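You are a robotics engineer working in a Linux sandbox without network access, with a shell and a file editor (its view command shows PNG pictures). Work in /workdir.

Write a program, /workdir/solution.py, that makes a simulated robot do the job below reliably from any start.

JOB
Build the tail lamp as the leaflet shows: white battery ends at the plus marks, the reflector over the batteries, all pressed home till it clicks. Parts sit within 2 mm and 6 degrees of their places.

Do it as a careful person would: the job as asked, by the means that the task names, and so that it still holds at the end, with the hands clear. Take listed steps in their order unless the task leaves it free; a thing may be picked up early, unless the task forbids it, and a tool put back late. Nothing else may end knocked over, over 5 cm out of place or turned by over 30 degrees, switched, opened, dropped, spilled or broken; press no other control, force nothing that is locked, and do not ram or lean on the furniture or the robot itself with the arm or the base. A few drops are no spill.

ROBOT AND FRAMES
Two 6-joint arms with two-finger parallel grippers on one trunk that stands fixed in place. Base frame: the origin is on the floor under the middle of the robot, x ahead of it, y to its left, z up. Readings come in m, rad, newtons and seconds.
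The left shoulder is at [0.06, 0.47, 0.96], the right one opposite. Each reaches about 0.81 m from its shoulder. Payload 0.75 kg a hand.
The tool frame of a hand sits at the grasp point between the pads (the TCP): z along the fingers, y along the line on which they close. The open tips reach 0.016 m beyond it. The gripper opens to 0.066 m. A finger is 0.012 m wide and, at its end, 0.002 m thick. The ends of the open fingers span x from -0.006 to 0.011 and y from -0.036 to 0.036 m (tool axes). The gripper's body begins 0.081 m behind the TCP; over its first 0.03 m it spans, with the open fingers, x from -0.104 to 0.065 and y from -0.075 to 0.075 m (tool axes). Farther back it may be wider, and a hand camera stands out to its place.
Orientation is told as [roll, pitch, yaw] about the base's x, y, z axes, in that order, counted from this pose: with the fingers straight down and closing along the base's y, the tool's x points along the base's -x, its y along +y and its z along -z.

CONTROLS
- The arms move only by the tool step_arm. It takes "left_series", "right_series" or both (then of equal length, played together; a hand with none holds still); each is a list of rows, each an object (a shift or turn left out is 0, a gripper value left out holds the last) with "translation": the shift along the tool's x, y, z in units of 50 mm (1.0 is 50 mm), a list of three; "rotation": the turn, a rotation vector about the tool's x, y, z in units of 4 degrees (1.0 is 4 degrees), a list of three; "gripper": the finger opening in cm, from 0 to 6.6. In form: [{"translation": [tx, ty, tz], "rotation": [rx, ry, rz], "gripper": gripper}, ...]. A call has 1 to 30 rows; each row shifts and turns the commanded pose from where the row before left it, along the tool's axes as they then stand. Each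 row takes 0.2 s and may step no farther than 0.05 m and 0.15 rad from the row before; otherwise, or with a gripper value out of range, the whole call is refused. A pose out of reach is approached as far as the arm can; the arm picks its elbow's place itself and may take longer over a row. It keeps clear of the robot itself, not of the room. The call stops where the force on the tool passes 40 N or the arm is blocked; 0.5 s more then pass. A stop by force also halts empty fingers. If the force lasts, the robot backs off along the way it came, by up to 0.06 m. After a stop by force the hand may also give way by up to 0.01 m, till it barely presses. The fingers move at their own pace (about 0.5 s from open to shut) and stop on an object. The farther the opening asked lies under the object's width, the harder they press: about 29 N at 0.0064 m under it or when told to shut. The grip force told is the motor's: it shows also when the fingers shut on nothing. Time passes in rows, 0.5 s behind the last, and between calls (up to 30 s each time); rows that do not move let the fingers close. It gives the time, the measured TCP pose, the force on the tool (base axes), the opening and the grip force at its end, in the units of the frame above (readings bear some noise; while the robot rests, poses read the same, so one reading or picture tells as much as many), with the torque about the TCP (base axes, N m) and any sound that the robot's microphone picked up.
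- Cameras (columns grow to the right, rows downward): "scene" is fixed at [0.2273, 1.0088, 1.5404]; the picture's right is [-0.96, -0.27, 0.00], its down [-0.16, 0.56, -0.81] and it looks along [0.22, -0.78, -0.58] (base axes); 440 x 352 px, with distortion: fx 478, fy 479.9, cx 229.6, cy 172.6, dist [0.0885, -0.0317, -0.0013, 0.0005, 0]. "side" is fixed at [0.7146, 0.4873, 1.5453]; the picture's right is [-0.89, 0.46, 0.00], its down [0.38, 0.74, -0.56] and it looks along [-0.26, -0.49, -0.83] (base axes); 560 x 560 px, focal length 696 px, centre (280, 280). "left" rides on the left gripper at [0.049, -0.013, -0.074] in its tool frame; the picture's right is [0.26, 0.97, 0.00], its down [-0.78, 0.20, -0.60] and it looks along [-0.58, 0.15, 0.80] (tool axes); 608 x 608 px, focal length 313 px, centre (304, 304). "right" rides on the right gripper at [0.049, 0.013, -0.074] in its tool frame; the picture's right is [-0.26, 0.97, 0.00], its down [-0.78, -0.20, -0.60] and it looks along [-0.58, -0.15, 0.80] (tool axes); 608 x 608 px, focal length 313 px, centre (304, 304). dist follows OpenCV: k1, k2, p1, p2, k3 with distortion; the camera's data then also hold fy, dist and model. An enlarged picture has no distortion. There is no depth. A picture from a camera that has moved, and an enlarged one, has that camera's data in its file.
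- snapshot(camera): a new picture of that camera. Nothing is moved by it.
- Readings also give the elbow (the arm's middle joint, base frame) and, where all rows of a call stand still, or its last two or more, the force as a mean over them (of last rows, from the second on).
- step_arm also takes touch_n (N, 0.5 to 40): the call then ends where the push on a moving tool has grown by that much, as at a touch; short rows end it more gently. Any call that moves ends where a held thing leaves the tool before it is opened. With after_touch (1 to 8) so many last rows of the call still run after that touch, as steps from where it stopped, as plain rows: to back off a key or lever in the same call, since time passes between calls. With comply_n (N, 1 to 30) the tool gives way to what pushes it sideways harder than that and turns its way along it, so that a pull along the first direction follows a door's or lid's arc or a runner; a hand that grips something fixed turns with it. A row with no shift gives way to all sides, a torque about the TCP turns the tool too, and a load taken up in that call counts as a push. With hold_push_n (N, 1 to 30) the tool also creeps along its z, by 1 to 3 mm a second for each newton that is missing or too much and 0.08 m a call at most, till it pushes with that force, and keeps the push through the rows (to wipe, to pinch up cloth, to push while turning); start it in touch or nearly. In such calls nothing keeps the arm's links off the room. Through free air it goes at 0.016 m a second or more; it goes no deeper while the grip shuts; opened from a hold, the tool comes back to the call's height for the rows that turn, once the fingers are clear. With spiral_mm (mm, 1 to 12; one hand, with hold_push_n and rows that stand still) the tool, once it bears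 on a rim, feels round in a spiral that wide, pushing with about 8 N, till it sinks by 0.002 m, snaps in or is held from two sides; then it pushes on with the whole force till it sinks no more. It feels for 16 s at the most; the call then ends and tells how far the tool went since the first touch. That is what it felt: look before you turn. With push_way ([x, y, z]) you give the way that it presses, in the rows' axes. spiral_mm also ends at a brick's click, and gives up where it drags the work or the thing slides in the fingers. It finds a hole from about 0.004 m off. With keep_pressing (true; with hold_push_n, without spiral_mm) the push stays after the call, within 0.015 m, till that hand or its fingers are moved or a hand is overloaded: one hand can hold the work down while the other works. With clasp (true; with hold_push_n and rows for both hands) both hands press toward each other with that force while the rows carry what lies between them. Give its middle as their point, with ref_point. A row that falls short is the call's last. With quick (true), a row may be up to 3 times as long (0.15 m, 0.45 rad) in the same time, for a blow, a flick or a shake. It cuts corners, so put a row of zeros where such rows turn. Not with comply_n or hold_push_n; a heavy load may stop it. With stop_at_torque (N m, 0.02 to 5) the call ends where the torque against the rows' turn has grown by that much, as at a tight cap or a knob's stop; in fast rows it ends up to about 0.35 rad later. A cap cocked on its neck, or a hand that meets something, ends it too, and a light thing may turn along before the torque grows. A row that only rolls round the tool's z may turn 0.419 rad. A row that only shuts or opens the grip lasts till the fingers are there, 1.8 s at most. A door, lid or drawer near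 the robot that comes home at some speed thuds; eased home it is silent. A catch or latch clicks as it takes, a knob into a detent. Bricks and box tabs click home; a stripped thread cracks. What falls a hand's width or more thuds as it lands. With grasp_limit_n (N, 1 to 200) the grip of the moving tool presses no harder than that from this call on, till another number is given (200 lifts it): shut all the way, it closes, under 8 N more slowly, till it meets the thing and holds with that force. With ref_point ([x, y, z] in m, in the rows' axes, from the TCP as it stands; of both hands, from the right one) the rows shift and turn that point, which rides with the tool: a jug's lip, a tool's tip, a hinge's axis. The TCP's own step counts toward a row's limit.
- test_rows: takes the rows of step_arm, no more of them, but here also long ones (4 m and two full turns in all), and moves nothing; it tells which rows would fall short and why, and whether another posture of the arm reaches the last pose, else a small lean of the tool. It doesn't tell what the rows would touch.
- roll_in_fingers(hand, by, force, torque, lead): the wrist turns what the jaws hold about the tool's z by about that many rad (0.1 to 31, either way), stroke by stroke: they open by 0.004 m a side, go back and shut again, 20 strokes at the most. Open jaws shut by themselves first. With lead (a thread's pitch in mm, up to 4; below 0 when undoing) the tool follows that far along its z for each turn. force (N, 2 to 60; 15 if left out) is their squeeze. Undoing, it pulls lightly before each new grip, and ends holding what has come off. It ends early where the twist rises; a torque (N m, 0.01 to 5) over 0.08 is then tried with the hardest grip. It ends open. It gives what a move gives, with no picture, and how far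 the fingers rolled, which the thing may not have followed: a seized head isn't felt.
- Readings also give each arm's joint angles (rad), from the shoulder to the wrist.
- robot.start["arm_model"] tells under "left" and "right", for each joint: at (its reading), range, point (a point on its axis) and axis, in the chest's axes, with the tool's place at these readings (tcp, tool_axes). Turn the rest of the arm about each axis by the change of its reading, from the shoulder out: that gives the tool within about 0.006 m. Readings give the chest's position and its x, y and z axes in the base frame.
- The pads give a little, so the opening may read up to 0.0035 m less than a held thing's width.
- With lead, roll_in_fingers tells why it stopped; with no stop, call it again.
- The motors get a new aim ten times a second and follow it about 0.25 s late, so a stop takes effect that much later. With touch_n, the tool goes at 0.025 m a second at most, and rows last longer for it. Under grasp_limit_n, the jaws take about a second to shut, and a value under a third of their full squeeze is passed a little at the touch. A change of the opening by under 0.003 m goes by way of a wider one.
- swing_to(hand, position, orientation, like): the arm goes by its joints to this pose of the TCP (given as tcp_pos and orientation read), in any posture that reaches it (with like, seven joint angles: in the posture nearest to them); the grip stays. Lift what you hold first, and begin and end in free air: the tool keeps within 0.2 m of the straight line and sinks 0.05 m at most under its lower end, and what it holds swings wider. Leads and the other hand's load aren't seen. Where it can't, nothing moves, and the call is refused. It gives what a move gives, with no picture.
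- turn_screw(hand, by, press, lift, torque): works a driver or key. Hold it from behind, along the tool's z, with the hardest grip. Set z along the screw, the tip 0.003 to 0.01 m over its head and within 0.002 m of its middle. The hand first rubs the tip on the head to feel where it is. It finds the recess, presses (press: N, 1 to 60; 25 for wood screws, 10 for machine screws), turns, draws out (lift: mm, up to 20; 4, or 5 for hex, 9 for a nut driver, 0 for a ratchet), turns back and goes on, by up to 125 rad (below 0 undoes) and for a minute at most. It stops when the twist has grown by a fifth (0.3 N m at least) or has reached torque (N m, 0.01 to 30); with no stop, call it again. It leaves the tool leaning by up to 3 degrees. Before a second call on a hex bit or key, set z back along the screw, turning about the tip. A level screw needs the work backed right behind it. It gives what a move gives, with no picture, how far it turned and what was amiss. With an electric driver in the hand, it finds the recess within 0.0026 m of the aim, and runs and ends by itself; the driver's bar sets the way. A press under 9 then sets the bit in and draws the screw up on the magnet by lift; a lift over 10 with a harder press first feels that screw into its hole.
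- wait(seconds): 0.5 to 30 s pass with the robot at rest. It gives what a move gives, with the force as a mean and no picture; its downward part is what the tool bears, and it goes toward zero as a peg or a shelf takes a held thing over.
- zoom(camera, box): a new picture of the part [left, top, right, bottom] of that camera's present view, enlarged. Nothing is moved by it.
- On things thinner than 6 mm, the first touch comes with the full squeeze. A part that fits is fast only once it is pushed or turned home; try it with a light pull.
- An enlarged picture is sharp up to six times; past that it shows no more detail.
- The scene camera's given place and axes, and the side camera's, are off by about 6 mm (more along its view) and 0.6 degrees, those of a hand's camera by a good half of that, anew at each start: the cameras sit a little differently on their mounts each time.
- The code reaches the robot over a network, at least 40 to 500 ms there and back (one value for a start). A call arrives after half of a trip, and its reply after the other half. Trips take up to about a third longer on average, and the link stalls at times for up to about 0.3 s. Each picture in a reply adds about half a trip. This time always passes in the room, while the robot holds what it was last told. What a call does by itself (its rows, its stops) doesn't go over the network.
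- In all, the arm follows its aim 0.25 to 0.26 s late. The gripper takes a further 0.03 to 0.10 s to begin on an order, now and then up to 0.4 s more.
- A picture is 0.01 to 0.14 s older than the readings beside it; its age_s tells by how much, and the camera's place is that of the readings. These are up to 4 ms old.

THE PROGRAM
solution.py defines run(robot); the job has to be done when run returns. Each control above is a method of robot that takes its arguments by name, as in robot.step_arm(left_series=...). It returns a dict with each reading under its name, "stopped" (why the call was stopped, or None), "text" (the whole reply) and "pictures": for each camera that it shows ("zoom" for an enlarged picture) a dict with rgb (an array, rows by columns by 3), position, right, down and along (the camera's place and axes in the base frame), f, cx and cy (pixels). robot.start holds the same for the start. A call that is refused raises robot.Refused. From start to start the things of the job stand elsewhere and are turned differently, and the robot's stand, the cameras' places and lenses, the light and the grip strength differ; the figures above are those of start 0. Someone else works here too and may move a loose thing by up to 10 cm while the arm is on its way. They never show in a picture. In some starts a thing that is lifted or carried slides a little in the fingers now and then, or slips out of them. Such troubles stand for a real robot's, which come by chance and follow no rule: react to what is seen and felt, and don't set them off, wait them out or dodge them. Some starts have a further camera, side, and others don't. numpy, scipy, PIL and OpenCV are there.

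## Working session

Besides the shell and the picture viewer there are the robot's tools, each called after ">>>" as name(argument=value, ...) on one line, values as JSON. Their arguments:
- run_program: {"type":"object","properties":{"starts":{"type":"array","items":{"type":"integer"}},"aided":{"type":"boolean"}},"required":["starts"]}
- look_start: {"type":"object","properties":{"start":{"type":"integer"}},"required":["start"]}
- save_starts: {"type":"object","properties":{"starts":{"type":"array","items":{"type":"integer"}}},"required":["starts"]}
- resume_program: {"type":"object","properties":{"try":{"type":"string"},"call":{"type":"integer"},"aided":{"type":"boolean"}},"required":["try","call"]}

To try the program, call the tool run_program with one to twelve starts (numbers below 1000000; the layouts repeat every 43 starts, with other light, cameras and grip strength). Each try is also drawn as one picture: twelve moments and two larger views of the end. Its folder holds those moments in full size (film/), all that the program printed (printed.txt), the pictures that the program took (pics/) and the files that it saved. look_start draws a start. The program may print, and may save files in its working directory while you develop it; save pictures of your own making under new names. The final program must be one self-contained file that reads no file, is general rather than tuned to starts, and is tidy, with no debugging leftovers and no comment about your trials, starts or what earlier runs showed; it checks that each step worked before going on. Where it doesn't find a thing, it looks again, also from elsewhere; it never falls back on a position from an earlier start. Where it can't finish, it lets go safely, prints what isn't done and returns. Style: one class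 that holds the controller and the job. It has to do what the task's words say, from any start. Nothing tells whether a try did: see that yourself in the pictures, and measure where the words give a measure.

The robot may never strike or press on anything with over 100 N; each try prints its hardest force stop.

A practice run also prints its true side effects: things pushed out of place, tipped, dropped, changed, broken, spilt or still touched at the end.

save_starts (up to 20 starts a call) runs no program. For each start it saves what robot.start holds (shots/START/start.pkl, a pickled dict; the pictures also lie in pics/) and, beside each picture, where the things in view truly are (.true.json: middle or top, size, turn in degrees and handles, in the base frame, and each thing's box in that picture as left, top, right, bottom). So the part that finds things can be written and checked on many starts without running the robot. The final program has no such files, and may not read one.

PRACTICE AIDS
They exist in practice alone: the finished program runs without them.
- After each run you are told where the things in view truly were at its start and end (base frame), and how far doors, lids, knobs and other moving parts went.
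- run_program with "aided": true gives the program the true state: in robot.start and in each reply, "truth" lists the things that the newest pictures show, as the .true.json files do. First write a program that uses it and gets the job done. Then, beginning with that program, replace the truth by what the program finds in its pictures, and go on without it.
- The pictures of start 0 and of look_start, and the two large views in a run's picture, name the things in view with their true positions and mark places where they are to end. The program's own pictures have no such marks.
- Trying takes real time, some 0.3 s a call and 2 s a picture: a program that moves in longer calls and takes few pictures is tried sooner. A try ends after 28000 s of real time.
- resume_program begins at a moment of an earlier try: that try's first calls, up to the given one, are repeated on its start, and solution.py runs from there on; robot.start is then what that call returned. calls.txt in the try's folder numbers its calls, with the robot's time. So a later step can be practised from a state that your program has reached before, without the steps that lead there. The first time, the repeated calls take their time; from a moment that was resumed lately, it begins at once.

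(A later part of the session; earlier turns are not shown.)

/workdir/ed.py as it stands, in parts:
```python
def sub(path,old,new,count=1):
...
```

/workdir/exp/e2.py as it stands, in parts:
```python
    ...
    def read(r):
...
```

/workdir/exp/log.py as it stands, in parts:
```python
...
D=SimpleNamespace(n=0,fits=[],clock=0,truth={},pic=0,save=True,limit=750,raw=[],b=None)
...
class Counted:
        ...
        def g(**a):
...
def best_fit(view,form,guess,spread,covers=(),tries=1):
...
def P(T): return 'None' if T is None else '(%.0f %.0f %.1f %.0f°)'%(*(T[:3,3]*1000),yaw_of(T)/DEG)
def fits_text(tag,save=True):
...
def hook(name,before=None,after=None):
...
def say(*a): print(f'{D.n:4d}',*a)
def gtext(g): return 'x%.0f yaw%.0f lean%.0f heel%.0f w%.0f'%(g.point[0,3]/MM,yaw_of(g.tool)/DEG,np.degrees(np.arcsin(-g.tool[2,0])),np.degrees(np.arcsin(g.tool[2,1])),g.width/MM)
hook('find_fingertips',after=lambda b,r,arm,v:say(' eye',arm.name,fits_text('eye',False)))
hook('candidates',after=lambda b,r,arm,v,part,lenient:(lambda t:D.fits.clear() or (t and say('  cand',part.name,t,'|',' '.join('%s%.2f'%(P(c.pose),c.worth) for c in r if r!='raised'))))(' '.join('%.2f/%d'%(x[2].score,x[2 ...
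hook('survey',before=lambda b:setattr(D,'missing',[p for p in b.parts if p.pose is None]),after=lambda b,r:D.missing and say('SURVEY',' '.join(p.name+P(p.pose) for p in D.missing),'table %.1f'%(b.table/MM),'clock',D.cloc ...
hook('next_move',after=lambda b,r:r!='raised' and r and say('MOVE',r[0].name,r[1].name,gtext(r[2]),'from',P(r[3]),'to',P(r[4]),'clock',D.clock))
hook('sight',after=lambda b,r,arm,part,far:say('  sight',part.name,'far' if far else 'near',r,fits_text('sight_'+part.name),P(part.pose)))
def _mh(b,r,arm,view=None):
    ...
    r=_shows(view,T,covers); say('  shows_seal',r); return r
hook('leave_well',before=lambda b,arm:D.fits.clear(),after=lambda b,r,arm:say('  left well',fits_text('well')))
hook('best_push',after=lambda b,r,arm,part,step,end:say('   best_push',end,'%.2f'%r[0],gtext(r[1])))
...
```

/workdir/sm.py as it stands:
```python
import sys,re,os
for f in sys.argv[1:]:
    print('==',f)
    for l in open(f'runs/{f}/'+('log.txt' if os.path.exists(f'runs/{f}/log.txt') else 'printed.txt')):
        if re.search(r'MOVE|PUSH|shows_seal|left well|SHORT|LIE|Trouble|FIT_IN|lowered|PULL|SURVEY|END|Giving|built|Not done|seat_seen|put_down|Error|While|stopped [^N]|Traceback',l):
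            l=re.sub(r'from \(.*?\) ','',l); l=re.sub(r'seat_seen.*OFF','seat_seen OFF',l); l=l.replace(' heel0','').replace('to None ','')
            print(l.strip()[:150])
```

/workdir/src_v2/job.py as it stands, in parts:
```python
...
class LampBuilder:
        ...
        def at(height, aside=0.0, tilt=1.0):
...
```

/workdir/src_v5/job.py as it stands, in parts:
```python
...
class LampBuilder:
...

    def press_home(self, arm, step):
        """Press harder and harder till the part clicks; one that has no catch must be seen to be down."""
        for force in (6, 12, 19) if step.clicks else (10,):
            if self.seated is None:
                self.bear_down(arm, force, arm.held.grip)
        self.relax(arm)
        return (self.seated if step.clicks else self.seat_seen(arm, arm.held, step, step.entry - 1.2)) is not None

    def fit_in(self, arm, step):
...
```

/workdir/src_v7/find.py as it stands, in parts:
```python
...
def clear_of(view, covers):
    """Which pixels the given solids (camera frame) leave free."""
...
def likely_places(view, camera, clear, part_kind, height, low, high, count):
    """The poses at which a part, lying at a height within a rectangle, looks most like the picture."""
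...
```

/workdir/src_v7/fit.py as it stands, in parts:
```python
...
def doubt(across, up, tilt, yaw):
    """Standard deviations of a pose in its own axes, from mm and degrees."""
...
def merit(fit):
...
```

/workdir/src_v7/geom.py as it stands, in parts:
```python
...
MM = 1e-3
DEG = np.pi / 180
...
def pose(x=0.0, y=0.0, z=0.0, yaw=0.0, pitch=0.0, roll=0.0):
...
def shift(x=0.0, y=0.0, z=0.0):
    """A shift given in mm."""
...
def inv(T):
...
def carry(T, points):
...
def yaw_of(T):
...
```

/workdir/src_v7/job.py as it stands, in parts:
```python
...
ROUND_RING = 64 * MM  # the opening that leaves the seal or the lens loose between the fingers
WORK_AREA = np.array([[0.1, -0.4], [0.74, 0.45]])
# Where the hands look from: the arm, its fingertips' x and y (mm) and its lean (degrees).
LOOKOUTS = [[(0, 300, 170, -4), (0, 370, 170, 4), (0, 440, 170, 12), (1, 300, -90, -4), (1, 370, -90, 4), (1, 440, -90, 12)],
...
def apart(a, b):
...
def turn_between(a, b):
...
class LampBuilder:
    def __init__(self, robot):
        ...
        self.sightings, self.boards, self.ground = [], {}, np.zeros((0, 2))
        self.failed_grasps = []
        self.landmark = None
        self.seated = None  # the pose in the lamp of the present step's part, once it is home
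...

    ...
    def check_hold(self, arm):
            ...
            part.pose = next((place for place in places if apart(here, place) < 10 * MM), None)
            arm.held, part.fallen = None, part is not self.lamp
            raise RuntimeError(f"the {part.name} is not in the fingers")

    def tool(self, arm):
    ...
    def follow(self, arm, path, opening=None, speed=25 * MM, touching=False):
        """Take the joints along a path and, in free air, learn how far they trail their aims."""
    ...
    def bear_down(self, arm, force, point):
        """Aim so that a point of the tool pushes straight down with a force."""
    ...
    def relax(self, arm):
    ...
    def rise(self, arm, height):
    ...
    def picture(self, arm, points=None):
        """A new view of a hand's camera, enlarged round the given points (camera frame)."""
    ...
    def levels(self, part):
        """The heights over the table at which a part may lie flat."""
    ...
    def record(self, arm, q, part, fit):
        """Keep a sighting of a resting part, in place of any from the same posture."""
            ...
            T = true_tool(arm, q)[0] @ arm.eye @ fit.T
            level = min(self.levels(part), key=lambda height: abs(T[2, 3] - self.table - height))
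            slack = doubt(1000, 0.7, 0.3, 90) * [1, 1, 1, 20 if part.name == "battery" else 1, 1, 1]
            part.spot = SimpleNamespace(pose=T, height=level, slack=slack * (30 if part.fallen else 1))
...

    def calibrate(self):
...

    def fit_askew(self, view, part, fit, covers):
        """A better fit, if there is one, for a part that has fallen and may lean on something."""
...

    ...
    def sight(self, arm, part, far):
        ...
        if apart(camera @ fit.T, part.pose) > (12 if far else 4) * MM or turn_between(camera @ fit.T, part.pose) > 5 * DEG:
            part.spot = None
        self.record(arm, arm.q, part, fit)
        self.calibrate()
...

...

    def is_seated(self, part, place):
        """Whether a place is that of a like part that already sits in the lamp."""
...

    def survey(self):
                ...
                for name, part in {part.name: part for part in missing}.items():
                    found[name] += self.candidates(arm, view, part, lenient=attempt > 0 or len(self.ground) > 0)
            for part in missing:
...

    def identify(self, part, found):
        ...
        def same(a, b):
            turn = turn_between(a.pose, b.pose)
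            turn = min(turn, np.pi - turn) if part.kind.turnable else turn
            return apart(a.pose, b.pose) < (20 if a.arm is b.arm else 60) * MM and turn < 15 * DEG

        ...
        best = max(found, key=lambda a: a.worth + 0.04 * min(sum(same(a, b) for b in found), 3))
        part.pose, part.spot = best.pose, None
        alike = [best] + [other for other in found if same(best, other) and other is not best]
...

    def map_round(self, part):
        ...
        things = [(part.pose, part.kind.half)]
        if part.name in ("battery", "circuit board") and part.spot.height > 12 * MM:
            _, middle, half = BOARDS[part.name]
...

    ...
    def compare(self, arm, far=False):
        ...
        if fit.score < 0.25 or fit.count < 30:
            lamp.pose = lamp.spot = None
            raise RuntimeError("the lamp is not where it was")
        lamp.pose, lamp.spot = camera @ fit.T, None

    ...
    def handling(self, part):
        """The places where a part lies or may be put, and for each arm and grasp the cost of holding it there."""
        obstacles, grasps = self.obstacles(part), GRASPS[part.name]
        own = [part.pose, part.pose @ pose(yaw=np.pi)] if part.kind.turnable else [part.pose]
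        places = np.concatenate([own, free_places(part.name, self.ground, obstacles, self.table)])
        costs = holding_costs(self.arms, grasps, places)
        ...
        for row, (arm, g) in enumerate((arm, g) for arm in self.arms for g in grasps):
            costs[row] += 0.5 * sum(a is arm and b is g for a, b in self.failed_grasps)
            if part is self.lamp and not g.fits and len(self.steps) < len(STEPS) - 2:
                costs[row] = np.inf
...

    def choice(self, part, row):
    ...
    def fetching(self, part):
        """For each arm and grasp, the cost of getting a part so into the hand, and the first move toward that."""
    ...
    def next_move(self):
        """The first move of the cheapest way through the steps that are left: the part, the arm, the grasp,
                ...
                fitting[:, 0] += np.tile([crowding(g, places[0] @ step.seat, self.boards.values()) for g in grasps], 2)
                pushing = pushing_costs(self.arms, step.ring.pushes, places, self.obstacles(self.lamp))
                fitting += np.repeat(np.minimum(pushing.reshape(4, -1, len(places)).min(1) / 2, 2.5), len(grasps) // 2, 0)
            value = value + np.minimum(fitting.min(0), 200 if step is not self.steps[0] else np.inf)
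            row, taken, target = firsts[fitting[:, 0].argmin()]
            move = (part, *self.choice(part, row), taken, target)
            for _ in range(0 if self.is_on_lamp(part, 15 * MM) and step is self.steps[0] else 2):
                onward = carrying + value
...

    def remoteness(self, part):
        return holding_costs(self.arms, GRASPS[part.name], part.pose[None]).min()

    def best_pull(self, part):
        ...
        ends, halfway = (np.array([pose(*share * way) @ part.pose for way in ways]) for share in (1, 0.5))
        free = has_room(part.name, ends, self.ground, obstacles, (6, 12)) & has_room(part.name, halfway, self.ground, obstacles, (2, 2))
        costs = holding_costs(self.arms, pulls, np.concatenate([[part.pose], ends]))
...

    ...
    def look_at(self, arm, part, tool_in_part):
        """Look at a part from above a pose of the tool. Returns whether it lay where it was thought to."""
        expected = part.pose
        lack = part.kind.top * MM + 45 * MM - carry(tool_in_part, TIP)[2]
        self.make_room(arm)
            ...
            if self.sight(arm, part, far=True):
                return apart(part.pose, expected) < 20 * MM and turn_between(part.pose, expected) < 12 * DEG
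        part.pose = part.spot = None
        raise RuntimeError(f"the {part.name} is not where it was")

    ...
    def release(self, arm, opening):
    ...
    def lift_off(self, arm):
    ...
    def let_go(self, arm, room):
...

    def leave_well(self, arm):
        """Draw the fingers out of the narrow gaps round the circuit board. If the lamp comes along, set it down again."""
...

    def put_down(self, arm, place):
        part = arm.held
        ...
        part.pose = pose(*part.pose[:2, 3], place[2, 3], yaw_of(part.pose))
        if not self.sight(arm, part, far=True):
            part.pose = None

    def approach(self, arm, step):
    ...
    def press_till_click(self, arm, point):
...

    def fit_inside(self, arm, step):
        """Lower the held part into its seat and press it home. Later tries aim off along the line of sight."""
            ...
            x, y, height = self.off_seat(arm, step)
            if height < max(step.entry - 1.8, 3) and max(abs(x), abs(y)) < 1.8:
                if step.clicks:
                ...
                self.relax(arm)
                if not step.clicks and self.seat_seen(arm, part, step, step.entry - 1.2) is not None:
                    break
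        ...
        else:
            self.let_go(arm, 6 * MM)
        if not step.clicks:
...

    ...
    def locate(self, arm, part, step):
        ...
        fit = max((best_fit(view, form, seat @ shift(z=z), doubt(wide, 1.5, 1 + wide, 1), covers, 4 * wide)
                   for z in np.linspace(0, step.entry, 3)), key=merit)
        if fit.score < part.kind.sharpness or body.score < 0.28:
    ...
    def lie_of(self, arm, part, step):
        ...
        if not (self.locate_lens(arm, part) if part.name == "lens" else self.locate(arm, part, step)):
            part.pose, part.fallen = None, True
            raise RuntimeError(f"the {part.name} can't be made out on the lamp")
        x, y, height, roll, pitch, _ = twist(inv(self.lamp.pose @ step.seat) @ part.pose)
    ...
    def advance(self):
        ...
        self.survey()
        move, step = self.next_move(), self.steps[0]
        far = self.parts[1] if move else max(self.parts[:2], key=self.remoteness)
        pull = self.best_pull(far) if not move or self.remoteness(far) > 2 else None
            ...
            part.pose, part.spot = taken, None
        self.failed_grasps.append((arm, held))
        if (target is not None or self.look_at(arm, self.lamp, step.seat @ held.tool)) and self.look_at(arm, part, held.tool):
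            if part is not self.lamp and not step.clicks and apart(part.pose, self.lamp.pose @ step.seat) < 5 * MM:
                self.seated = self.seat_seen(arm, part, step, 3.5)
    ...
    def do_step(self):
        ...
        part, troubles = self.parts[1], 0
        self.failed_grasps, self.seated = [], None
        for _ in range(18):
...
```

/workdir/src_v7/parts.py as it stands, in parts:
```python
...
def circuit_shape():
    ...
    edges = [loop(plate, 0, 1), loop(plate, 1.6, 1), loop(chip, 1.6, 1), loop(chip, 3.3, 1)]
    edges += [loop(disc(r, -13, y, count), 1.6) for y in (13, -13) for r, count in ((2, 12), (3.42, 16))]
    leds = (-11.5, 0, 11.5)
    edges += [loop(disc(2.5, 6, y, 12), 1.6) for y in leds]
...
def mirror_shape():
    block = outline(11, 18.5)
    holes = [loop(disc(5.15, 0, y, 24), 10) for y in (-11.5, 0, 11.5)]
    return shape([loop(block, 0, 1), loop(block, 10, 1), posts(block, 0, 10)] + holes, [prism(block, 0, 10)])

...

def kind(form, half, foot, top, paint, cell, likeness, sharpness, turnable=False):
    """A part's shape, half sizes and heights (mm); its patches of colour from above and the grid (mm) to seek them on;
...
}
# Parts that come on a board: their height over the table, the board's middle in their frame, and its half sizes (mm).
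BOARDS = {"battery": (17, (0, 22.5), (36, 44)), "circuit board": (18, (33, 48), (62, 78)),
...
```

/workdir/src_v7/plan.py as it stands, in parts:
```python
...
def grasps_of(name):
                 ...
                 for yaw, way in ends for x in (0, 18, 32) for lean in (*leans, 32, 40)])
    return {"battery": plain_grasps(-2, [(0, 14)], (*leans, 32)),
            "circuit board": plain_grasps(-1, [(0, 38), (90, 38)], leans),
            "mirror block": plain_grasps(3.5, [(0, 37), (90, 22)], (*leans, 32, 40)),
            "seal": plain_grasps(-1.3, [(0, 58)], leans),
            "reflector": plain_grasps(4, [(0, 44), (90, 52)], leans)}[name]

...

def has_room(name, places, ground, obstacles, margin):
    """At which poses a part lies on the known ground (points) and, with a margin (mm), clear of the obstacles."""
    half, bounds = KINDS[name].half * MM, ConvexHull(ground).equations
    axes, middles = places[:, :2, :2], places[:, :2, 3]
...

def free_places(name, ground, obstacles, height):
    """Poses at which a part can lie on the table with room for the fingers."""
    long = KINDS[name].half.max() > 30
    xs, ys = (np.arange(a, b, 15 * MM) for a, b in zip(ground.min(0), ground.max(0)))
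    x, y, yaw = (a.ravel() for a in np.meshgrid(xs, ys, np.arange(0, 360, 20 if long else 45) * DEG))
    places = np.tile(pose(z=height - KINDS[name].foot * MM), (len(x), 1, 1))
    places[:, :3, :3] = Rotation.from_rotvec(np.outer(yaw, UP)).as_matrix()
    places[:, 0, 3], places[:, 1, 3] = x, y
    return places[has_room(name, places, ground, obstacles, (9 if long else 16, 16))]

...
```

```bash
cd /workdir && cat src/geom.py src/shapes.py src/calib.py && cat ed.py && sed -n 1,92p src/arms.py
```

```text
from types import SimpleNamespace

import cv2
import numpy as np
from scipy import fft
from scipy.spatial import ConvexHull
from scipy.spatial.transform import Rotation

MM = 1e-3
DEG = np.pi / 180
UP = np.array([0.0, 0.0, 1.0])


# ---------------------------------------------------------------- poses

def pose(x=0.0, y=0.0, z=0.0, yaw=0.0, pitch=0.0, roll=0.0):
    T = np.eye(4)
    T[:3, :3] = Rotation.from_euler("xyz", [roll, pitch, yaw]).as_matrix()
    T[:3, 3] = x, y, z
    return T


def shift(x=0.0, y=0.0, z=0.0):
    """A shift given in mm."""
    return pose(x * MM, y * MM, z * MM)


def frame(axes, origin):
    T = np.eye(4)
    T[:3, :3] = Rotation.from_matrix(axes).as_matrix()
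    T[:3, 3] = origin
    return T


def inv(T):
    S = np.eye(4)
    S[:3, :3] = T[:3, :3].T
    S[:3, 3] = -T[:3, :3].T @ T[:3, 3]
    return S


def carry(T, points):
    return np.asarray(points) @ T[:3, :3].T + T[:3, 3]


def twist(T):
    """The shift and the rotation vector of a pose."""
    return np.r_[T[:3, 3], Rotation.from_matrix(T[:3, :3]).as_rotvec()]


def untwist(v):
    T = np.eye(4)
    T[:3, :3] = Rotation.from_rotvec(v[3:]).as_matrix()
    T[:3, 3] = v[:3]
    return T


def yaw_of(T):
    return np.arctan2(T[1, 0], T[0, 0])


def wrap(angle):
    return (angle + np.pi) % (2 * np.pi) - np.pi


def unit(v):
    return v / np.maximum(np.linalg.norm(v, axis=-1, keepdims=True), 1e-12)
from geom import *

# ---------------------------------------------------------------- shapes (given in mm)

def outline(half_x, half_y, radius=0.0, x=0.0, y=0.0):
    """A rectangle with rounded corners, counter-clockwise."""
    points = []
    for k, (sx, sy) in enumerate([(1, 1), (-1, 1), (-1, -1), (1, -1)]):
        for a in (k + np.linspace(0, 1, 4 if radius else 1)) * np.pi / 2:
            points.append([x + sx * (half_x - radius) + radius * np.cos(a),
                           y + sy * (half_y - radius) + radius * np.sin(a)])
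    return np.array(points)


def disc(radius, x=0.0, y=0.0, count=20):
    a = np.arange(count) * 2 * np.pi / count
    radius = radius / np.cos(np.pi / count)
    return np.c_[x + radius * np.cos(a), y + radius * np.sin(a)]


def pieces(length, spacing):
    return max(1, int(round(length / spacing)))


def line(a, b, spacing=1.5):
    """Edge samples, as rows of point and direction."""
    a, b = np.asarray(a, float), np.asarray(b, float)
    n = pieces(np.linalg.norm(b - a), spacing)
    points = a + np.outer((np.arange(n) + 0.5) / n, b - a)
    return np.c_[points * MM, np.tile(unit(b - a), (n, 1))]


def loop(polygon, z, spacing=1.5):
    corners = np.c_[polygon, np.full(len(polygon), z)]
    return np.vstack([line(a, b, spacing) for a, b in zip(corners, np.roll(corners, -1, 0))])


def posts(polygon, z0, z1):
    return np.vstack([line([x, y, z0], [x, y, z1]) for x, y in polygon])


def prism(polygon, z0, z1):
    """A convex solid, as rows of outward normal and offset."""
    along = unit(np.roll(polygon, -1, 0) - polygon)
    normals = np.c_[along[:, 1], -along[:, 0], np.zeros(len(polygon))]
    sides = np.c_[normals, (normals[:, :2] * polygon).sum(1) * MM]
    return np.vstack([sides, [0, 0, 1, z1 * MM], [0, 0, -1, -z0 * MM]])


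def hull(points):
    planes = ConvexHull(np.array(points) * MM).equations
    return np.unique(np.round(planes * [1, 1, 1, -1], 6), axis=0)


def fence(outer, inner, z0, z1, x=0.0):
    """The four solids of a rectangular wall."""
    (ox, oy), (ix, iy) = outer, inner
    return ([prism(outline((ox - ix) / 2, iy, x=x + s * (ox + ix) / 2), z0, z1) for s in (1, -1)]
            + [prism(outline(ix, (oy - iy) / 2, x=x, y=s * (oy + iy) / 2), z0, z1) for s in (1, -1)])


def rod(a, b, radius):
    """A cylinder, whose outline depends on the point of view."""
    edge = line(a, b, 1.0)
    return np.c_[edge, np.full(len(edge), radius * MM)]


def shape(edges, solids, rods=(), white=None):
    return SimpleNamespace(edges=np.vstack(edges), solids=list(solids), white=white,
                           rods=np.vstack(rods) if len(rods) else np.zeros((0, 7)))


def moved(form, T):
    def lines(rows):
        return np.c_[carry(T, rows[:, :3]), rows[:, 3:6] @ T[:3, :3].T, rows[:, 6:]]

    def planes(rows):
        normals = rows[:, :3] @ T[:3, :3].T
        return np.c_[normals, rows[:, 3] + normals @ T[:3, 3]]

    return SimpleNamespace(edges=lines(form.edges), rods=lines(form.rods), white=None,
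                           solids=[planes(s) for s in form.solids])


def joined(forms):
    return shape([f.edges for f in forms], [s for f in forms for s in f.solids],
                 [f.rods for f in forms])


def hidden(points, eye, solids, margin=0.0):
    """Which points have a solid between them and the eye."""
    out = np.zeros(len(points), bool)
    rays = points - eye
    reach = 1 - 0.5 * MM / np.linalg.norm(rays, axis=1)
    for solid in solids:
        slope = rays @ solid[:, :3].T
        slope[np.abs(slope) < 1e-12] = 1e-12
        t = (solid[:, 3] + margin - solid[:, :3] @ eye) / slope
        enter = np.where(slope < 0, t, 0).max(1)
        leave = np.where(slope > 0, t, np.inf).min(1)
        out |= enter < np.minimum(leave, reach)
    return out
from find import *

# ---------------------------------------------------------------- what the pictures tell of the arms

ERROR_SIZES = np.r_[np.full(6, 0.04), 1e-4, 0.04, 0.04, 1e-4, 0.04, 1e-4, doubt(1, 1, 0.3, 0.3)]
SIGHTING_NOISE = doubt(0.5, 0.5, 0.25, 0.25)


def true_tool(arm, q):
    """The tool's pose for read joint angles, and how the joints' and the mount's errors move it."""
    offset, sag, mount = np.split(arm.errors, 3)
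    load = forward(arm.chain, q)[1][2]
    T, moves = forward(arm.chain, q + offset + sag * load)
    return T @ untwist(mount), np.c_[moves, moves * load, np.kron(np.eye(2), T[:3, :3])]


def read_joints(arm, goal):
    """The joint readings at which the tool truly has a pose, or None if there are none."""
    offset, sag, mount = np.split(arm.errors, 3)
    goal = goal @ inv(untwist(mount))
    q = inverse(arm.chain, goal)
    T, moves = forward(arm.chain, q)
    q = q + np.linalg.solve(moves.T @ moves + 1e-5 * np.eye(6), moves.T @ gap(goal, T))
    reached = np.linalg.norm(gap(goal, T)[:3]) < 2 * MM
    q = q - offset - sag * forward(arm.chain, q - offset)[1][2]
    low, high = arm.chain.limits.T
    return q if np.all((q > low + 0.06) & (q < high - 0.06)) and q[2] > STRAIGHT_ELBOW and reached else None


def adjust(arms, sightings, table):
    """Fit the arms' errors and the poses of the sighted things to all sightings. Returns the table's height."""
    spots = list({id(s.spot): s.spot for s in sightings}.values())
    column = {id(spot): 37 + 6 * k for k, spot in enumerate(spots)}
    size = 37 + 6 * len(spots)
    for rounds in range(4):
        normal, pull = np.zeros((size, size)), np.zeros(size)

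        def add(columns, slope, miss, weight):
            normal[np.ix_(columns, columns)] += slope.T @ weight @ slope
            pull[columns] -= slope.T @ weight @ miss

        for arm in arms:
            add(18 * arm.index + np.arange(18), np.eye(18), arm.errors, np.diag(ERROR_SIZES ** -2))
        add([36], np.eye(1), np.array([table - TABLE_GUESS]), np.eye(1) / (4 * MM) ** 2)
        for spot in spots:
            slope = np.c_[np.eye(6), -np.eye(6)[2]]
            miss = np.r_[0, 0, spot.pose[2, 3] - table - spot.height, spot.pose[2, 1], -spot.pose[2, 0], 0]
            odd = np.sum((miss / spot.slack) ** 2) / 100 * (rounds > 1)
            add(np.r_[column[id(spot)] + np.arange(6), 36], slope, miss, np.diag(spot.slack ** -2) / (1 + odd ** 2))
        for s in sightings:
            tool, moves = true_tool(s.arm, s.q)
            seen = tool @ s.arm.eye @ s.T
            moves[:3] += np.cross(moves[3:].T, seen[:3, 3] - tool[:3, 3]).T
            miss = twist(inv(s.spot.pose) @ seen)
            weight = s.weight @ np.linalg.inv(np.eye(6) + SIGHTING_NOISE[:, None] ** 2 * s.weight)
            add(np.r_[18 * s.arm.index + np.arange(18), column[id(s.spot)] + np.arange(6)],
                np.c_[np.kron(np.eye(2), s.spot.pose[:3, :3].T) @ moves, -np.eye(6)],
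                miss, weight / (1 + miss @ weight @ miss / 20))
        step = np.linalg.solve(normal, pull)
        for arm in arms:
            arm.errors = arm.errors + step[18 * arm.index:18 * arm.index + 18]
        for spot in spots:
            spot.pose = spot.pose @ untwist(step[column[id(spot)]:][:6])
        table += step[36]
    return table
def sub(path,old,new,count=1):
    s=open(path).read(); assert s.count(old)>=1,(path,old); assert count!=1 or s.count(old)==1,(path,old,s.count(old)); open(path,'w').write(s.replace(old,new))
A='src/arms.py'; P='src/plan.py'; J='src/job.py'; L='exp/log.py'; K='src/parts.py'; F='src/find.py'
from fit import *

# ---------------------------------------------------------------- kinematics

JOINTS = [0, 1, 3, 4, 5, 6]
TOOL_DOWN = np.diag([-1.0, 1.0, -1.0])
TIP = np.array([4.5, 0.0, 16.0]) * MM
STRAIGHT_ELBOW = 0.33
WIDE_OPEN = 0.066
TABLE_GUESS = 0.74
TRUNK_EDGE = np.array([0.17, 0.0, -0.118])  # the top front edge of the plate that bears the arms, in the chest's frame


def chain_of(model, chest):
    """An arm's joint axes and its tool's pose at known joint angles, in the base frame."""
    points = carry(chest, np.array(model["point"])[JOINTS])
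    home = chest @ frame(np.array(model["tool_axes"]).T, model["tcp"])
    upper, fore = points[2] - points[1], points[4] - points[2]
    return SimpleNamespace(
        at=np.array(model["at"])[JOINTS], limits=np.array(model["range"])[JOINTS], points=points,
        axes=unit(np.array(model["axis"])[JOINTS]) @ chest[:3, :3].T, home=home, shoulder=points[1],
        trunk=carry(chest, TRUNK_EDGE), wrist=carry(inv(home), points[4]), lengths=np.linalg.norm([upper, fore], axis=1))


def dot(a, b):
    return (a * b).sum(-1)


def spun(vector, axis, angle):
    along, angle = axis * dot(axis, vector)[..., None], np.asarray(angle)[..., None]
    return along + (vector - along) * np.cos(angle) + np.cross(axis, vector) * np.sin(angle)


def angle_about(axis, a, b):
    return np.arctan2(dot(axis, np.cross(a, b)), dot(a, b) - dot(axis, a) * dot(axis, b))


def forward(chain, q):
    """The tool's pose, and its shift and turn for each joint (base axes)."""
    R, t = np.eye(3), np.zeros(3)
    axes, points = np.zeros((6, 3)), np.zeros((6, 3))
    for j in range(6):
        axes[j], points[j] = R @ chain.axes[j], R @ chain.points[j] + t
        R = R @ cv2.Rodrigues(chain.axes[j] * (q[j] - chain.at[j]))[0]
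        t = points[j] - R @ chain.points[j]
    T = np.eye(4)
    T[:3, :3], T[:3, 3] = R @ chain.home[:3, :3], R @ chain.home[:3, 3] + t
    return T, np.vstack([np.cross(axes, T[:3, 3] - points).T, axes.T])


def trunk_room(chain, postures, points):
    """For each posture, how far points of the tool stay in front of the trunk's plate or above it."""
    points = carry(chain.home, points)
    for j in range(5, -1, -1):
        points = chain.points[j] + spun(points - chain.points[j], chain.axes[j], postures[:, j, None] - chain.at[j])
    return (points - chain.trunk)[..., ::2].max(2).min(1)


def gap(goal, T):
    """The shift and turn (base axes) from a pose to a goal."""
    return np.r_[goal[:3, 3] - T[:3, 3], Rotation.from_matrix(goal[:3, :3] @ T[:3, :3].T).as_rotvec()]


def wrist_of(chain, goal):
    return goal[..., :3, :3] @ chain.wrist + goal[..., :3, 3] - chain.shoulder


def inverse(chain, goal):
    """Joint angles with the elbow up for one pose of the tool or many. The elbow is straight where it falls short."""
    axes, points, (a, b) = chain.axes, chain.points, chain.lengths
    upper, fore, wrist = points[2] - points[1], points[4] - points[2], wrist_of(chain, goal)

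    def bent(joint, before, after, cosine):
        bend = angle_about(axes[joint], before, after)
        return np.sign(bend) * np.arccos(np.clip(cosine, -1, 1)) - bend

    swing = angle_about(axes[0], upper + fore, wrist)
    elbow = bent(2, upper, fore, (dot(wrist, wrist) - a * a - b * b) / (2 * a * b))
    lift = angle_about(axes[1], upper + spun(fore, axes[2], elbow), spun(wrist, axes[0], -swing))
    side, pointing = (spun(spun(goal[..., :3, :3] @ (axis @ chain.home[:3, :3]), axes[0], -swing), axes[1], -lift - elbow)
                      for axis in axes[4:])
    pitch = bent(4, axes[3], axes[5], dot(axes[3], pointing))
    turn = angle_about(axes[3], spun(axes[5], axes[4], pitch), pointing)
    roll = angle_about(axes[5], axes[4], spun(spun(side, axes[3], -turn), axes[4], -pitch))
    return wrap(chain.at + np.stack([swing, lift, elbow, turn, pitch, roll], -1))


def pinch(x=0.0, y=0.0, z=0.0, yaw=0.0, lean=0.0, heel=0.0):
    """The tool's pose with its fingertips at a point (mm) and the camera on the side that yaw gives.

    A positive lean lowers the camera and moves it outward; a heel lowers one of the fingers."""
    return shift(x, y, z) @ pose(yaw=yaw) @ pose(roll=heel) @ pose(pitch=lean) @ pose(roll=np.pi) @ pose(*-TIP)
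```

```bash
cd /workdir && cat > e5.py <<'E'
from ed import *
import re
# ---- kinds carry their names; lying kinds
s=open(K).read()
a=s.index('def kind(form'); b=s.index('# Parts that come on a board')
s=s[:a]+'''def kind(name, form, half, foot, top, paint, cell, likeness, sharpness, turnable=False):
    """A part's shape, half sizes and heights (mm); its patches of colour from above and the grid (mm) to seek them on;
    how well colours and edges must match a picture; and whether it fits turned end for end."""
    return SimpleNamespace(name=name, form=form, half=np.array(half, float), foot=foot, top=top, paint=paint, cell=cell * MM,
                           likeness=likeness, sharpness=sharpness, turnable=turnable)


BLACK, SILVER, WHITE, GROUND = (-0.7, -0.08, -0.1), (0.4, -0.08, -0.11), (0.45, -0.2, -0.3), (0, 0, 0)
GREEN, DARK_RED, RED, PINK = (-0.25, -0.7, 0.05), (-0.8, 0.9, -0.05), (-0.1, 1.0, -0.35), (0, 0.3, -0.2)
KINDS = {part_kind.name: part_kind for part_kind in [
    kind("base", base_shape(), (58, 29), 0, 18, [(outline(58, 29, 5), BLACK)], 4, 0.55, 0.3),
    kind("battery", battery_shape(), (25, 7), -7, 7,
         [(outline(17, 7, x=-8), GREEN), (outline(8, 7, x=17), WHITE)], 2, 0.68, 0.28),
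    kind("circuit board", circuit_shape(), (19, 19), 0, 10,
         [(outline(19, 19), GREEN)] + [(disc(3, 6, y), PINK) for y in (-11.5, 0, 11.5)]
         + [(disc(3.4, -13, y), GROUND) for y in (-13, 13)], 2, 0.5, 0.33),
    kind("mirror block", mirror_shape(), (11, 18.5), 0, 10,
         [(outline(11, 18.5), SILVER)] + [(disc(4.6, 0, y), BLACK) for y in (-11.5, 0, 11.5)], 2, 0.5, 0.4, True),
    kind("seal", seal_shape(), (58, 29), 0, 2,
         [(outline(58, 29, 5), WHITE), (outline(54.3, 25.3, 2), GROUND)], 2, 0.5, 0.4, True),
    kind("lens", lens_shape(), (58, 29), 0, 26, [(outline(58, 29, 5), DARK_RED)], 4, 0.6, 0.35),
    kind("reflector", reflector_shape(), (26, 22), 0, 7, [(outline(26, 22), RED)], 3, 0.65, 0.36, True),
    kind("overturned circuit board", moved(circuit_shape(), shift(z=7.9) @ pose(pitch=197.2 * DEG)), (18.5, 19), 0, 13.5,
         [(outline(18, 19), GREEN)], 2, 0.5, 0.33),
    kind("overturned mirror block", moved(mirror_shape(), shift(z=10) @ pose(pitch=np.pi)), (11, 18.5), 0, 10,
         [(outline(11, 18.5), SILVER)] + [(disc(2.9, 0, y), BLACK) for y in (-11.5, 0, 11.5)], 2, 0.5, 0.4, True),
    kind("standing mirror block", moved(mirror_shape(), shift(5, 0, 11) @ pose(pitch=-np.pi / 2)), (5, 18.5), 0, 22,
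         [(outline(8, 18.5), SILVER)], 2, 0.45, 0.4),
]}
'''+s[b:]
open(K,'w').write(s)
sub(K,'''    holes = [loop(disc(5.15, 0, y, 24), 10) for y in (-11.5, 0, 11.5)]
''','''    holes = [loop(disc(radius, 0, y, 24), z) for y in (-11.5, 0, 11.5) for radius, z in ((5.15, 10), (2.9, 0))]
''')
sub(K,'''    edges += [loop(disc(r, -13, y, count), 1.6) for y in (13, -13) for r, count in ((2, 12), (3.42, 16))]
''','''    edges += [loop(disc(r, -13, y, count), z) for y in (13, -13) for r, count, z in ((2, 12, 0), (2, 12, 1.6), (3.42, 16, 1.6))]
''')
# ---- plan
sub(P,'''    return {"battery": plain_grasps(-2, [(0, 14)], (*leans, 32)),''','''    if name == "seal":
        return (plain_grasps(-1.3, [(0, 58)], leans)
                + [grasp(56.1, -1.3, yaw, lean, 3.7, cost=1, fits=False) for yaw in (90, -90) for lean in (0, 12, 24)])
    if name.startswith(("overturned", "standing")):  # here, the grasps that fit are those for a quarter turn
        width, z = 2 * KINDS[name].half[1], 1.5 if name.startswith("overturned") else 7
        return ([grasp(0, z, yaw, lean, width, fits=False) for yaw, _ in ends for lean in (0, 16, 32)]
                + [grasp(-1, z, yaw, -way * lean, width) for yaw, way in ends for lean in (36, 45, 52)])
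    return {"battery": plain_grasps(-2, [(0, 14)], (*leans, 32)),''')
sub(P,'''            "seal": plain_grasps(-1.3, [(0, 58)], leans),
''','')
sub(P,'def has_room(name, places','def has_room(part_kind, places')
sub(P,'half, bounds = KINDS[name].half * MM,','half, bounds = part_kind.half * MM,')
sub(P,'def free_places(name, ground','def free_places(part_kind, ground')
sub(P,'long = KINDS[name].half.max() > 30','long = part_kind.half.max() > 30')
sub(P,'height - KINDS[name].foot * MM','height - part_kind.foot * MM')
sub(P,'places[has_room(name, places','places[has_room(part_kind, places')
# ---- job
sub(J,'GRASPS[part.name]','GRASPS[part.kind.name]',0)
sub(J,'free_places(part.name,','free_places(part.kind,')
sub(J,'has_room(part.name,','has_room(part.kind,',0)
sub(J,'WORK_AREA = np.array([[0.1, -0.4], [0.74, 0.45]])\n','')
sub(J,'''            arm.held, part.fallen = None, part is not self.lamp
''','''            arm.held, part.fallen = None, True
''')
sub(J,'''            level = min(self.levels(part), key=lambda height: abs(T[2, 3] - self.table - height))
''','''            height = T[2, 3] - self.table
            level = min(self.levels(part), key=lambda level: abs(level - height))
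            level = height if part.fallen and height - level > 5 * MM else level
''')
s=open(J).read()
a=s.index('    def fit_askew('); b=s.index('    def is_seated(')
s=s[:a]+'''    def lies(self, part):
        """The kinds that a part may show as: after a fall, some may be on another side."""
        others = [k for k in KINDS.values() if k.name.endswith(part.name) and k.name != part.kind.name]
        return [part.kind] + others * part.fallen

    def fit_fallen(self, view, camera, part, lies, fit, covers):
        """The best kind and fit, given a fit of the first kind, for a part that may lean on something or lie otherwise."""
        fits = [(lies[0], fit)]
        x, y, z = (camera @ fit.T)[:3, 3]
        for lie in lies * part.fallen:
            if lie is lies[0] and lie.name == part.name:
                spread = doubt(3, 5, 10, 5) * [1, 1, 1, 0.02 if part.name == "battery" else 1, 1, 1]
                fits.append((lie, best_fit(view, lie.form, fit.T, spread, covers, 24)))
            elif len(lies) > 1:
                for yaw in yaw_of(camera @ fit.T) + np.arange(4) * np.pi / 2:
                    guess = inv(camera) @ pose(x, y, max(z - 5 * MM, self.table), yaw)
                    fits.append((lie, best_fit(view, lie.form, guess, doubt(5, 5, 2, 6), covers, 5)))
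        return max(fits, key=lambda pair: merit(pair[1]))

    def lose(self, part, message):
        """Forget where a part is, so that it is sought anew."""
        part.pose, part.spot, part.fallen = None, None, True
        raise RuntimeError(message)

    def sight(self, arm, part, far):
        """Find a resting part near its known pose, from afar or close by. Returns whether it is there."""
        camera, covers, lie = self.camera(arm), self.covers(arm), part.kind
        guess = inv(camera) @ part.pose
        view = self.picture(arm, carry(guess, corners(lie, 16 if far else 5)))
        fits = [best_fit(view, lie.form, guess, doubt(4, 2.5, 1.2, 2.5) if far else doubt(1.5, 1, 0.7, 1), covers, 4)]
        if far or fits[0].score < lie.sharpness + 0.05:
            middle = part.pose[:2, 3]
            for _, place in likely_places(view, camera, clear_of(view, covers), lie, part.pose[2, 3],
                                          middle - 25 * MM, middle + 25 * MM, 1):
                if (lie.turnable or part.name in ("base", "lens")) and turn_between(place, part.pose) > np.pi / 2:
                    place = place @ pose(yaw=np.pi)
                fits.append(best_fit(view, lie.form, inv(camera) @ place, doubt(3.5, 3, 1.5, 6), covers, 6))
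        lie, fit = self.fit_fallen(view, camera, part, self.lies(part) if far else [lie], max(fits, key=merit), covers)
        if fit.score < lie.sharpness or fit.count < 40:
            return False
        seen = camera @ fit.T
        if lie is not part.kind or apart(seen, part.pose) > (12 if far else 4) * MM or turn_between(seen, part.pose) > 5 * DEG:
            part.kind, part.spot = lie, None
        self.record(arm, arm.q, part, fit)
        self.calibrate()
        part.pose = self.camera(arm) @ fit.T
        return True

    def search_area(self, part, attempt):
        """The corners of the area to search. It ends short of the leaflet, whose drawn reflector is much like the real one."""
        if len(self.ground):
            far = max(self.ground[:, 0].max() + 0.05, 0.59) + 0.025 * attempt
        else:
            far = 0.59 if part.name == "reflector" else 0.67
        return np.array([[0.1, -0.4], [far, 0.45]])

    def candidates(self, arm, view, part, attempt):
        """Things in a view that have a part's colours and, enlarged, its edges."""
        camera, covers, found = self.camera(arm), self.covers(arm), []
        clear, area, lenient = clear_of(view, covers), self.search_area(part, attempt), attempt > 0 or len(self.ground) > 0
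        for sought, level in product(self.lies(part), self.levels(part)[:1 + lenient]):
            for likeness, place in likely_places(view, camera, clear, sought, self.table + level, *area, 3):
                taken = any(other.pose is not None and apart(other.pose, place) < 12 * MM
                            for other in self.parts if other.name in (part.name, "lens"))
                if likeness < sought.likeness - 0.1 * lenient or taken or self.is_seated(part, place):
                    continue
                guess = inv(camera) @ place
                close = self.picture(arm, carry(guess, corners(sought, 8)))
                ends = [guess, guess @ pose(yaw=np.pi)] if part.name in ("base", "lens") else [guess]
                fit = max((best_fit(close, sought.form, end, doubt(6, 10, 4, 6), covers, 5) for end in ends), key=merit)
                lies = sorted(self.lies(part), key=lambda lie: lie is not sought)
                lie, fit = self.fit_fallen(close, camera, part, lies, fit, covers)
                score = fit.score - 0.08 * sum(apart(miss, camera @ fit.T) < 20 * MM for miss in self.missed)
                if score > lie.sharpness and fit.count > 60:
                    found.append(SimpleNamespace(arm=arm, q=arm.q, fit=fit, pose=camera @ fit.T, kind=lie, level=level,
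                                                 worth=score + likeness))
        return found

'''+s[b:]
open(J,'w').write(s)
sub('src/geom.py','from types import SimpleNamespace\n','from itertools import product\nfrom types import SimpleNamespace\n')
sub(J,'self.candidates(arm, view, part, lenient=attempt > 0 or len(self.ground) > 0)','self.candidates(arm, view, part, attempt)')
sub(J,'''            turn = min(turn, np.pi - turn) if part.kind.turnable else turn
            return apart(a.pose, b.pose) < (20 if a.arm is b.arm else 60) * MM and turn < 15 * DEG''','''            turn = min(turn, np.pi - turn) if a.kind.turnable else turn
            return a.kind is b.kind and apart(a.pose, b.pose) < (20 if a.arm is b.arm else 60) * MM and turn < 15 * DEG''')
sub(J,'part.pose, part.spot = best.pose, None','part.kind, part.pose, part.spot = best.kind, best.pose, None')
sub(J,'''and part.spot.height > 12 * MM:''','''and part.spot.height > 12 * MM and not part.fallen:''')
sub(J,'''        self.failed_grasps = []
        self.landmark''','''        self.failed_grasps, self.missed = [], []  # in the present step; the latter are places where a part was sought in vain
        self.landmark''')
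sub(J,'self.failed_grasps, self.seated = [], None','self.failed_grasps, self.missed, self.seated = [], [], None')
sub(J,'''            lamp.pose = lamp.spot = None
            raise RuntimeError("the lamp is not where it was")''','''            self.lose(lamp, "the lamp is not where it was")''')
sub(J,'''        expected = part.pose
        lack =''','''        expected, lie = part.pose, part.kind
        lack =''')
sub(J,'''                return apart(part.pose, expected) < 20 * MM and turn_between(part.pose, expected) < 12 * DEG
        part.pose = part.spot = None
        raise RuntimeError(f"the {part.name} is not where it was")''','''                return part.kind is lie and apart(part.pose, expected) < 20 * MM and turn_between(part.pose, expected) < 12 * DEG
        self.missed.append(expected)
        self.lose(part, f"the {part.name} is not where it was")''')
sub(J,'''            part.pose, part.fallen = None, True
            raise RuntimeError(f"the {part.name} can't be made out on the lamp")''','''            self.lose(part, f"the {part.name} can't be made out on the lamp")''')
sub(J,'''            part.spot = None
            raise RuntimeError(f"the fingers didn't close''','''            part.spot, part.fallen = None, True
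            raise RuntimeError(f"the fingers didn't close''')
# failure penalties
sub(J,'''            costs[row] += 0.5 * sum(a is arm and b is g for a, b in self.failed_grasps)
''','''            for failed_arm, failed, place in self.failed_grasps:
                alike = np.allclose(failed.point[:2], g.point[:2]) and abs(failed.tool[:3, 1] @ g.tool[:3, 1]) > 0.9
                costs[row] += 0.5 * (failed_arm is arm and failed is g)
                costs[row, :len(own)] += 1.2 * (alike and apart(place, part.pose) < 15 * MM)
''')
sub(J,'self.failed_grasps.append((arm, held))','self.failed_grasps.append((arm, held, taken))')
sub(J,'''                pushing = pushing_costs(self.arms, step.ring.pushes, places, self.obstacles(self.lamp))
                fitting += np.repeat(np.minimum(pushing.reshape(4, -1, len(places)).min(1) / 2, 2.5), len(grasps) // 2, 0)
''','''                pushing = pushing_costs(self.arms, step.ring.pushes, places, self.obstacles(self.lamp))
                ways = [int(turn_between(g.tool, step.ring.pushes[0].tool) > 1) for g in grasps]
                fitting += np.minimum(pushing.reshape(2, 2, -1, len(places)).min(2)[:, ways] / 2, 2.5).reshape(fitting.shape)
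            if self.lamp.fallen and (places[0, 2, 3] > self.table + 6 * MM or places[0, 2, 2] < np.cos(3 * DEG)):
                fitting[:, 0] = np.inf
''')
sub(J,'''    def remoteness(self, part):''','''    def turning_move(self, part):
        """The first move toward laying a part down a quarter turn nearer to its right side."""
        fetch, firsts = self.fetching(part)
        grasps, obstacles = GRASPS[part.kind.name], self.obstacles(part)
        places = free_places(KINDS[part.name], self.ground, obstacles, self.table)
        places = places @ shift(-part.kind.top / 2, 0, part.kind.half[0]) @ pose(pitch=np.pi / 2)
        costs = holding_costs(self.arms, grasps, places) + fetch[:, None]
        costs[~np.tile([g.fits for g in grasps], 2)] = np.inf
        if not np.isfinite(costs).any():
            return None
        row, column = min(zip(*np.unravel_index(costs.argsort(None)[:80], costs.shape)),
                          key=lambda at: costs[at] + crowding(self.choice(part, at[0])[1], places[at[1]], obstacles))
        row, taken, target = firsts[row]
        return part, *self.choice(part, row), taken, places[column] if target is None else target

    def remoteness(self, part):''')
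sub(J,'''        move, step = self.next_move(), self.steps[0]
''','''        step, upright = self.steps[0], self.parts[1].kind.name == self.steps[0].name
        move = self.next_move() if upright else self.turning_move(self.parts[1])
''')
sub(J,'''            if part is not self.lamp and not step.clicks and apart''','''            if part is not self.lamp and upright and not step.clicks and apart''')
sub(J,'''        if not self.sight(arm, part, far=True):
            part.pose = None
''','''        if place[2, 2] < 0.5 or not self.sight(arm, part, far=True):
            part.pose = None
''')
# wedged parts
s=open(J).read()
a=s.index('    def leave_well('); b=s.index('    def put_down(')
s=s[:a]+'''    def leave_lamp(self, arm, height, lamp_kind):
        """Lift the hand. Returns whether the lamp stayed; if it came along, it is set down again."""
        low = arm.q
        self.rise(arm, height)
        guess = inv(self.camera(arm)) @ self.lamp.pose
        view = self.picture(arm, carry(guess, corners(lamp_kind, 8)))
        if best_fit(view, lamp_kind.form, guess, doubt(3, 1.5, 0.8, 2), self.covers(arm), 8).score > 0.28:
            return True
        self.follow(arm, [low], speed=3 * MM, touching=True)
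        return False

    def leave_well(self, arm, step):
        """Draw the fingers out of the narrow gaps round the circuit board."""
        width = arm.held.grasp.width
        for room in (0.9, 0.3, 1.6, 0.6, 0):
            self.release(arm, width + room * MM)
            if self.leave_lamp(arm, 18 * MM, with_part(self.lamp.kind, step.name, step.seat)):
                break
        self.lift_off(arm)

'''+s[b:]
a=s.index('            if height < max(step.entry - 1.8, 3) and'); b=s.index('            self.let_go(arm, 6 * MM)')
s=s[:a]+'''            if height < max(step.entry - 1.8, 3) and max(abs(x), abs(y)) < (1.8 if height > step.entry - 4 else 3.5):
                self.press_home(arm, step)
                if self.seated is not None or (not step.clicks and self.seat_seen(arm, part, step, step.entry - 1.2) is not None):
                    break
            if self.seated is not None:
                break
            if not self.leave_lamp(arm, (step.entry + 12 - min(height, step.entry)) * MM, self.lamp.kind):
                self.press_home(arm, step)  # the part is wedged
                break
        else:
            raise RuntimeError(f"the {part.name} didn't go home")
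        if part.name == "circuit board":
            self.leave_well(arm, step)
        else:
'''+s[b:]
open(J,'w').write(s)
sub(J,'''                if self.seated is not None or (not step.clicks and self.seat_seen(arm, part, step, step.entry - 1.2) is not None):''','''                if not step.clicks and self.seat_seen(arm, part, step, step.entry - 1.2) is not None:''')
sub(J,'''    def fit_inside(self, arm, step):''','''    def press_home(self, arm, step):
        if step.clicks:
            self.press_till_click(arm, arm.held.grip)
        else:
            self.bear_down(arm, 10, arm.held.grip)
        self.relax(arm)

    def fit_inside(self, arm, step):''')
sub(J,'''                   for z in np.linspace(0, step.entry, 3)), key=merit)''','''                   for z in np.linspace(0, step.entry, 3)), key=lambda fit: fit.score)''')
sub(L,"hook('leave_well',before=lambda b,arm:D.fits.clear(),after=lambda b,r,arm:say('  left well',fits_text('well')))","hook('leave_lamp',before=lambda b,*a:D.fits.clear(),after=lambda b,r,*a:say('  left lamp',r,fits_text('well')))\nhook('turning_move',after=lambda b,r,p:say('TURN',p.kind.name,r and r!='raised' and (r[1].name,gtext(r[2]),r[2].fits,P(r[3]),P(r[4]))))")
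sub(L,"say('  cand',part.name,t,'|',' '.join('%s%.2f'%(P(c.pose),c.worth)","say('  cand',part.name,t[:200],'|',' '.join('%s%s%.2f/%.2f'%(c.kind.name[:4],P(c.pose),c.worth,c.fit.score)")
sub(L,"' '.join(p.name+P(p.pose) for p in D.missing)","' '.join(p.kind.name+P(p.pose) for p in D.missing)")
sub(L,"say('  sight',part.name,'far'","say('  sight',part.kind.name,'far'")
sub('sm.py','left well','left lamp False|TURN|DROP')
E
python3 e5.py && ./mk.sh exp/log.py && grep -n "def advance" -A32 src/job.py; ls exp
```

```text
976:    def advance(self):
977-        """Make one move: fit the next part, or bring it or the lamp to a better place first."""
978-        self.survey()
979-        step, upright = self.steps[0], self.parts[1].kind.name == self.steps[0].name
980-        move = self.next_move() if upright else self.turning_move(self.parts[1])
981-        far = self.parts[1] if move else max(self.parts[:2], key=self.remoteness)
982-        pull = self.best_pull(far) if not move or self.remoteness(far) > 2 else None
983-        if pull:
984-            if self.look_at(pull[0], far, pull[1].tool):
985-                self.draw_nearer(pull[0], far, *pull[1:])
986-            return
987-        if not move:
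988-            raise LookupError(f"there is no way to bring the {step.name} and the lamp together")
989-        part, arm, held, taken, target = move
990-        if turn_between(taken, part.pose) > np.pi / 2:
991-            part.pose, part.spot = taken, None
992-        self.failed_grasps.append((arm, held, taken))
993-        if (target is not None or self.look_at(arm, self.lamp, step.seat @ held.tool)) and self.look_at(arm, part, held.tool):
994-            if part is not self.lamp and upright and not step.clicks and apart(part.pose, self.lamp.pose @ step.seat) < 5 * MM:
995-                self.seated = self.seat_seen(arm, part, step, 3.5)
996-                if self.seated is not None:
997-                    return
998-            self.pick(arm, part, held)
999-            if target is None:
1000-                self.fit_in(arm, step)
1001-            else:
1002-                self.put_down(arm, target)
1003-        self.failed_grasps.pop()
1004-
1005-    def free_hand(self, arm):
1006-        """Put back what a hand holds, unless it has clicked home, and lift the hand off."""
1007-        if arm.held and self.seated is None:
1008-            self.attempt(self.put_down, arm, arm.held.home)
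common.py
e1.py
e10.py
e2.py
e3.py
e4.py
e5.py
e6.py
e7.py
e8.py
e9.py
log.py
ring.py
```

```bash
cd /workdir && cat pm.py sv.py | head -60; grep -nE "circuit" runs/023_start18/log.txt 2>/dev/null | cut -c1-160 | tail -30; ls runs/023_start18 | head -20; cat t19.py | head -40
```

```text
import glob,os
def picmap(R):
    calls=[int(l.split()[0]) for l in open(R+'/calls.txt') if l.split() and l.split()[-1] in('zoom','snapshot')]
    pics=sorted((int(os.path.basename(p).split('_')[0]),p) for p in glob.glob(R+'/pics/*.png'))
    pics=[p for n,p in pics if n>0]
    assert len(pics)==len(calls),(len(pics),len(calls))
    return dict(zip(calls,pics))
from dev import *
from calib import *
import glob,json
NAMES={'lamp base':'base','red lens':'lens','white seal':'seal','circuit board':'circuit board','red reflector':'reflector','mirror block':'mirror block','green battery':'battery'}
def load(n):
    out,t0=pickle.load(open(f'runs/017_start{n}/survey.pkl','rb')); th={}
    for t in t0+[t for o in out for t in o['truth']]:
        if t['name'] in NAMES: th[t['name'],tuple(t['centre'])]=t
    return out,[(NAMES[t['name']],pose(*t['centre'][:2],.757 if t['name']=='green battery' else t['foot_top_z'][0],t['yaw']*DEG)) for t in th.values()]
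if __name__=='__main__':
    mont([o['pic']['rgb'][...,::-1] for n in(2,3,6,8) for o in load(n)[0]],'v/a.png',6,330)
    for n in range(10):
        out=load(n)[0]; print(n,[twist(inv(load(0)[0][k]['eye'])@out[k]['eye'])/np.array([MM]*3+[DEG]*3) for k in(0,3)])
calls.txt
d0050_sight_base.jpg
d0053_sight_base.jpg
d0060_held.jpg
d0062_held.jpg
d0069_sight_base.jpg
d0073_sight_base.jpg
d0075_sight_battery.jpg
d0079_sight_battery.jpg
d0088_held.jpg
d0090_cmp.jpg
d0098_cmp.jpg
d0101_cmp.jpg
d0109_sight_base.jpg
d0112_sight_battery.jpg
d0114_sight_battery.jpg
d0123_held.jpg
d0126_cmp.jpg
d0131_cmp.jpg
d0134_cmp.jpg
import sys,json,glob,re
sys.path.insert(0,'src')
from job import *
from pm import picmap
from PIL import Image
np.set_printoptions(precision=1,suppress=True,linewidth=200)
def load(p):
    d=json.load(open(p[:-4]+'.json')); d['rgb']=np.array(Image.open(p).convert('RGB'))
    return d
K=KINDS['seal']
for R,ns in [('027_start21',[431,451,453,378,390,418,320,419]),('027_start20',[369,381]),('027_start22',[245,253]),('026_start15',[284,289]),('026_start14',[218])]:
    m=picmap('runs/'+R)
    for n in ns:
        v=view_of(load(m[n]))
        r=likely_places(v,v.read,np.ones(v.rgb.shape[:2],np.float32),K,0.748,*WORK_AREA,1)
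        s,T=r[0]
        f=best_fit(v,K.form,inv(v.read)@T,doubt(6,10,4,6),(),5)
        g=best_fit(v,K.form,f.T,doubt(3,5,10,5),(),24)
        print(R,n,'%.2f'%s,'%.2f/%d w%.2f'%(f.score,f.count,whiteness(v,K.form,f.T,())),'%.2f/%d w%.2f'%(g.score,g.count,whiteness(v,K.form,g.T,())),(v.read@g.T)[:3,3]*1000)
```

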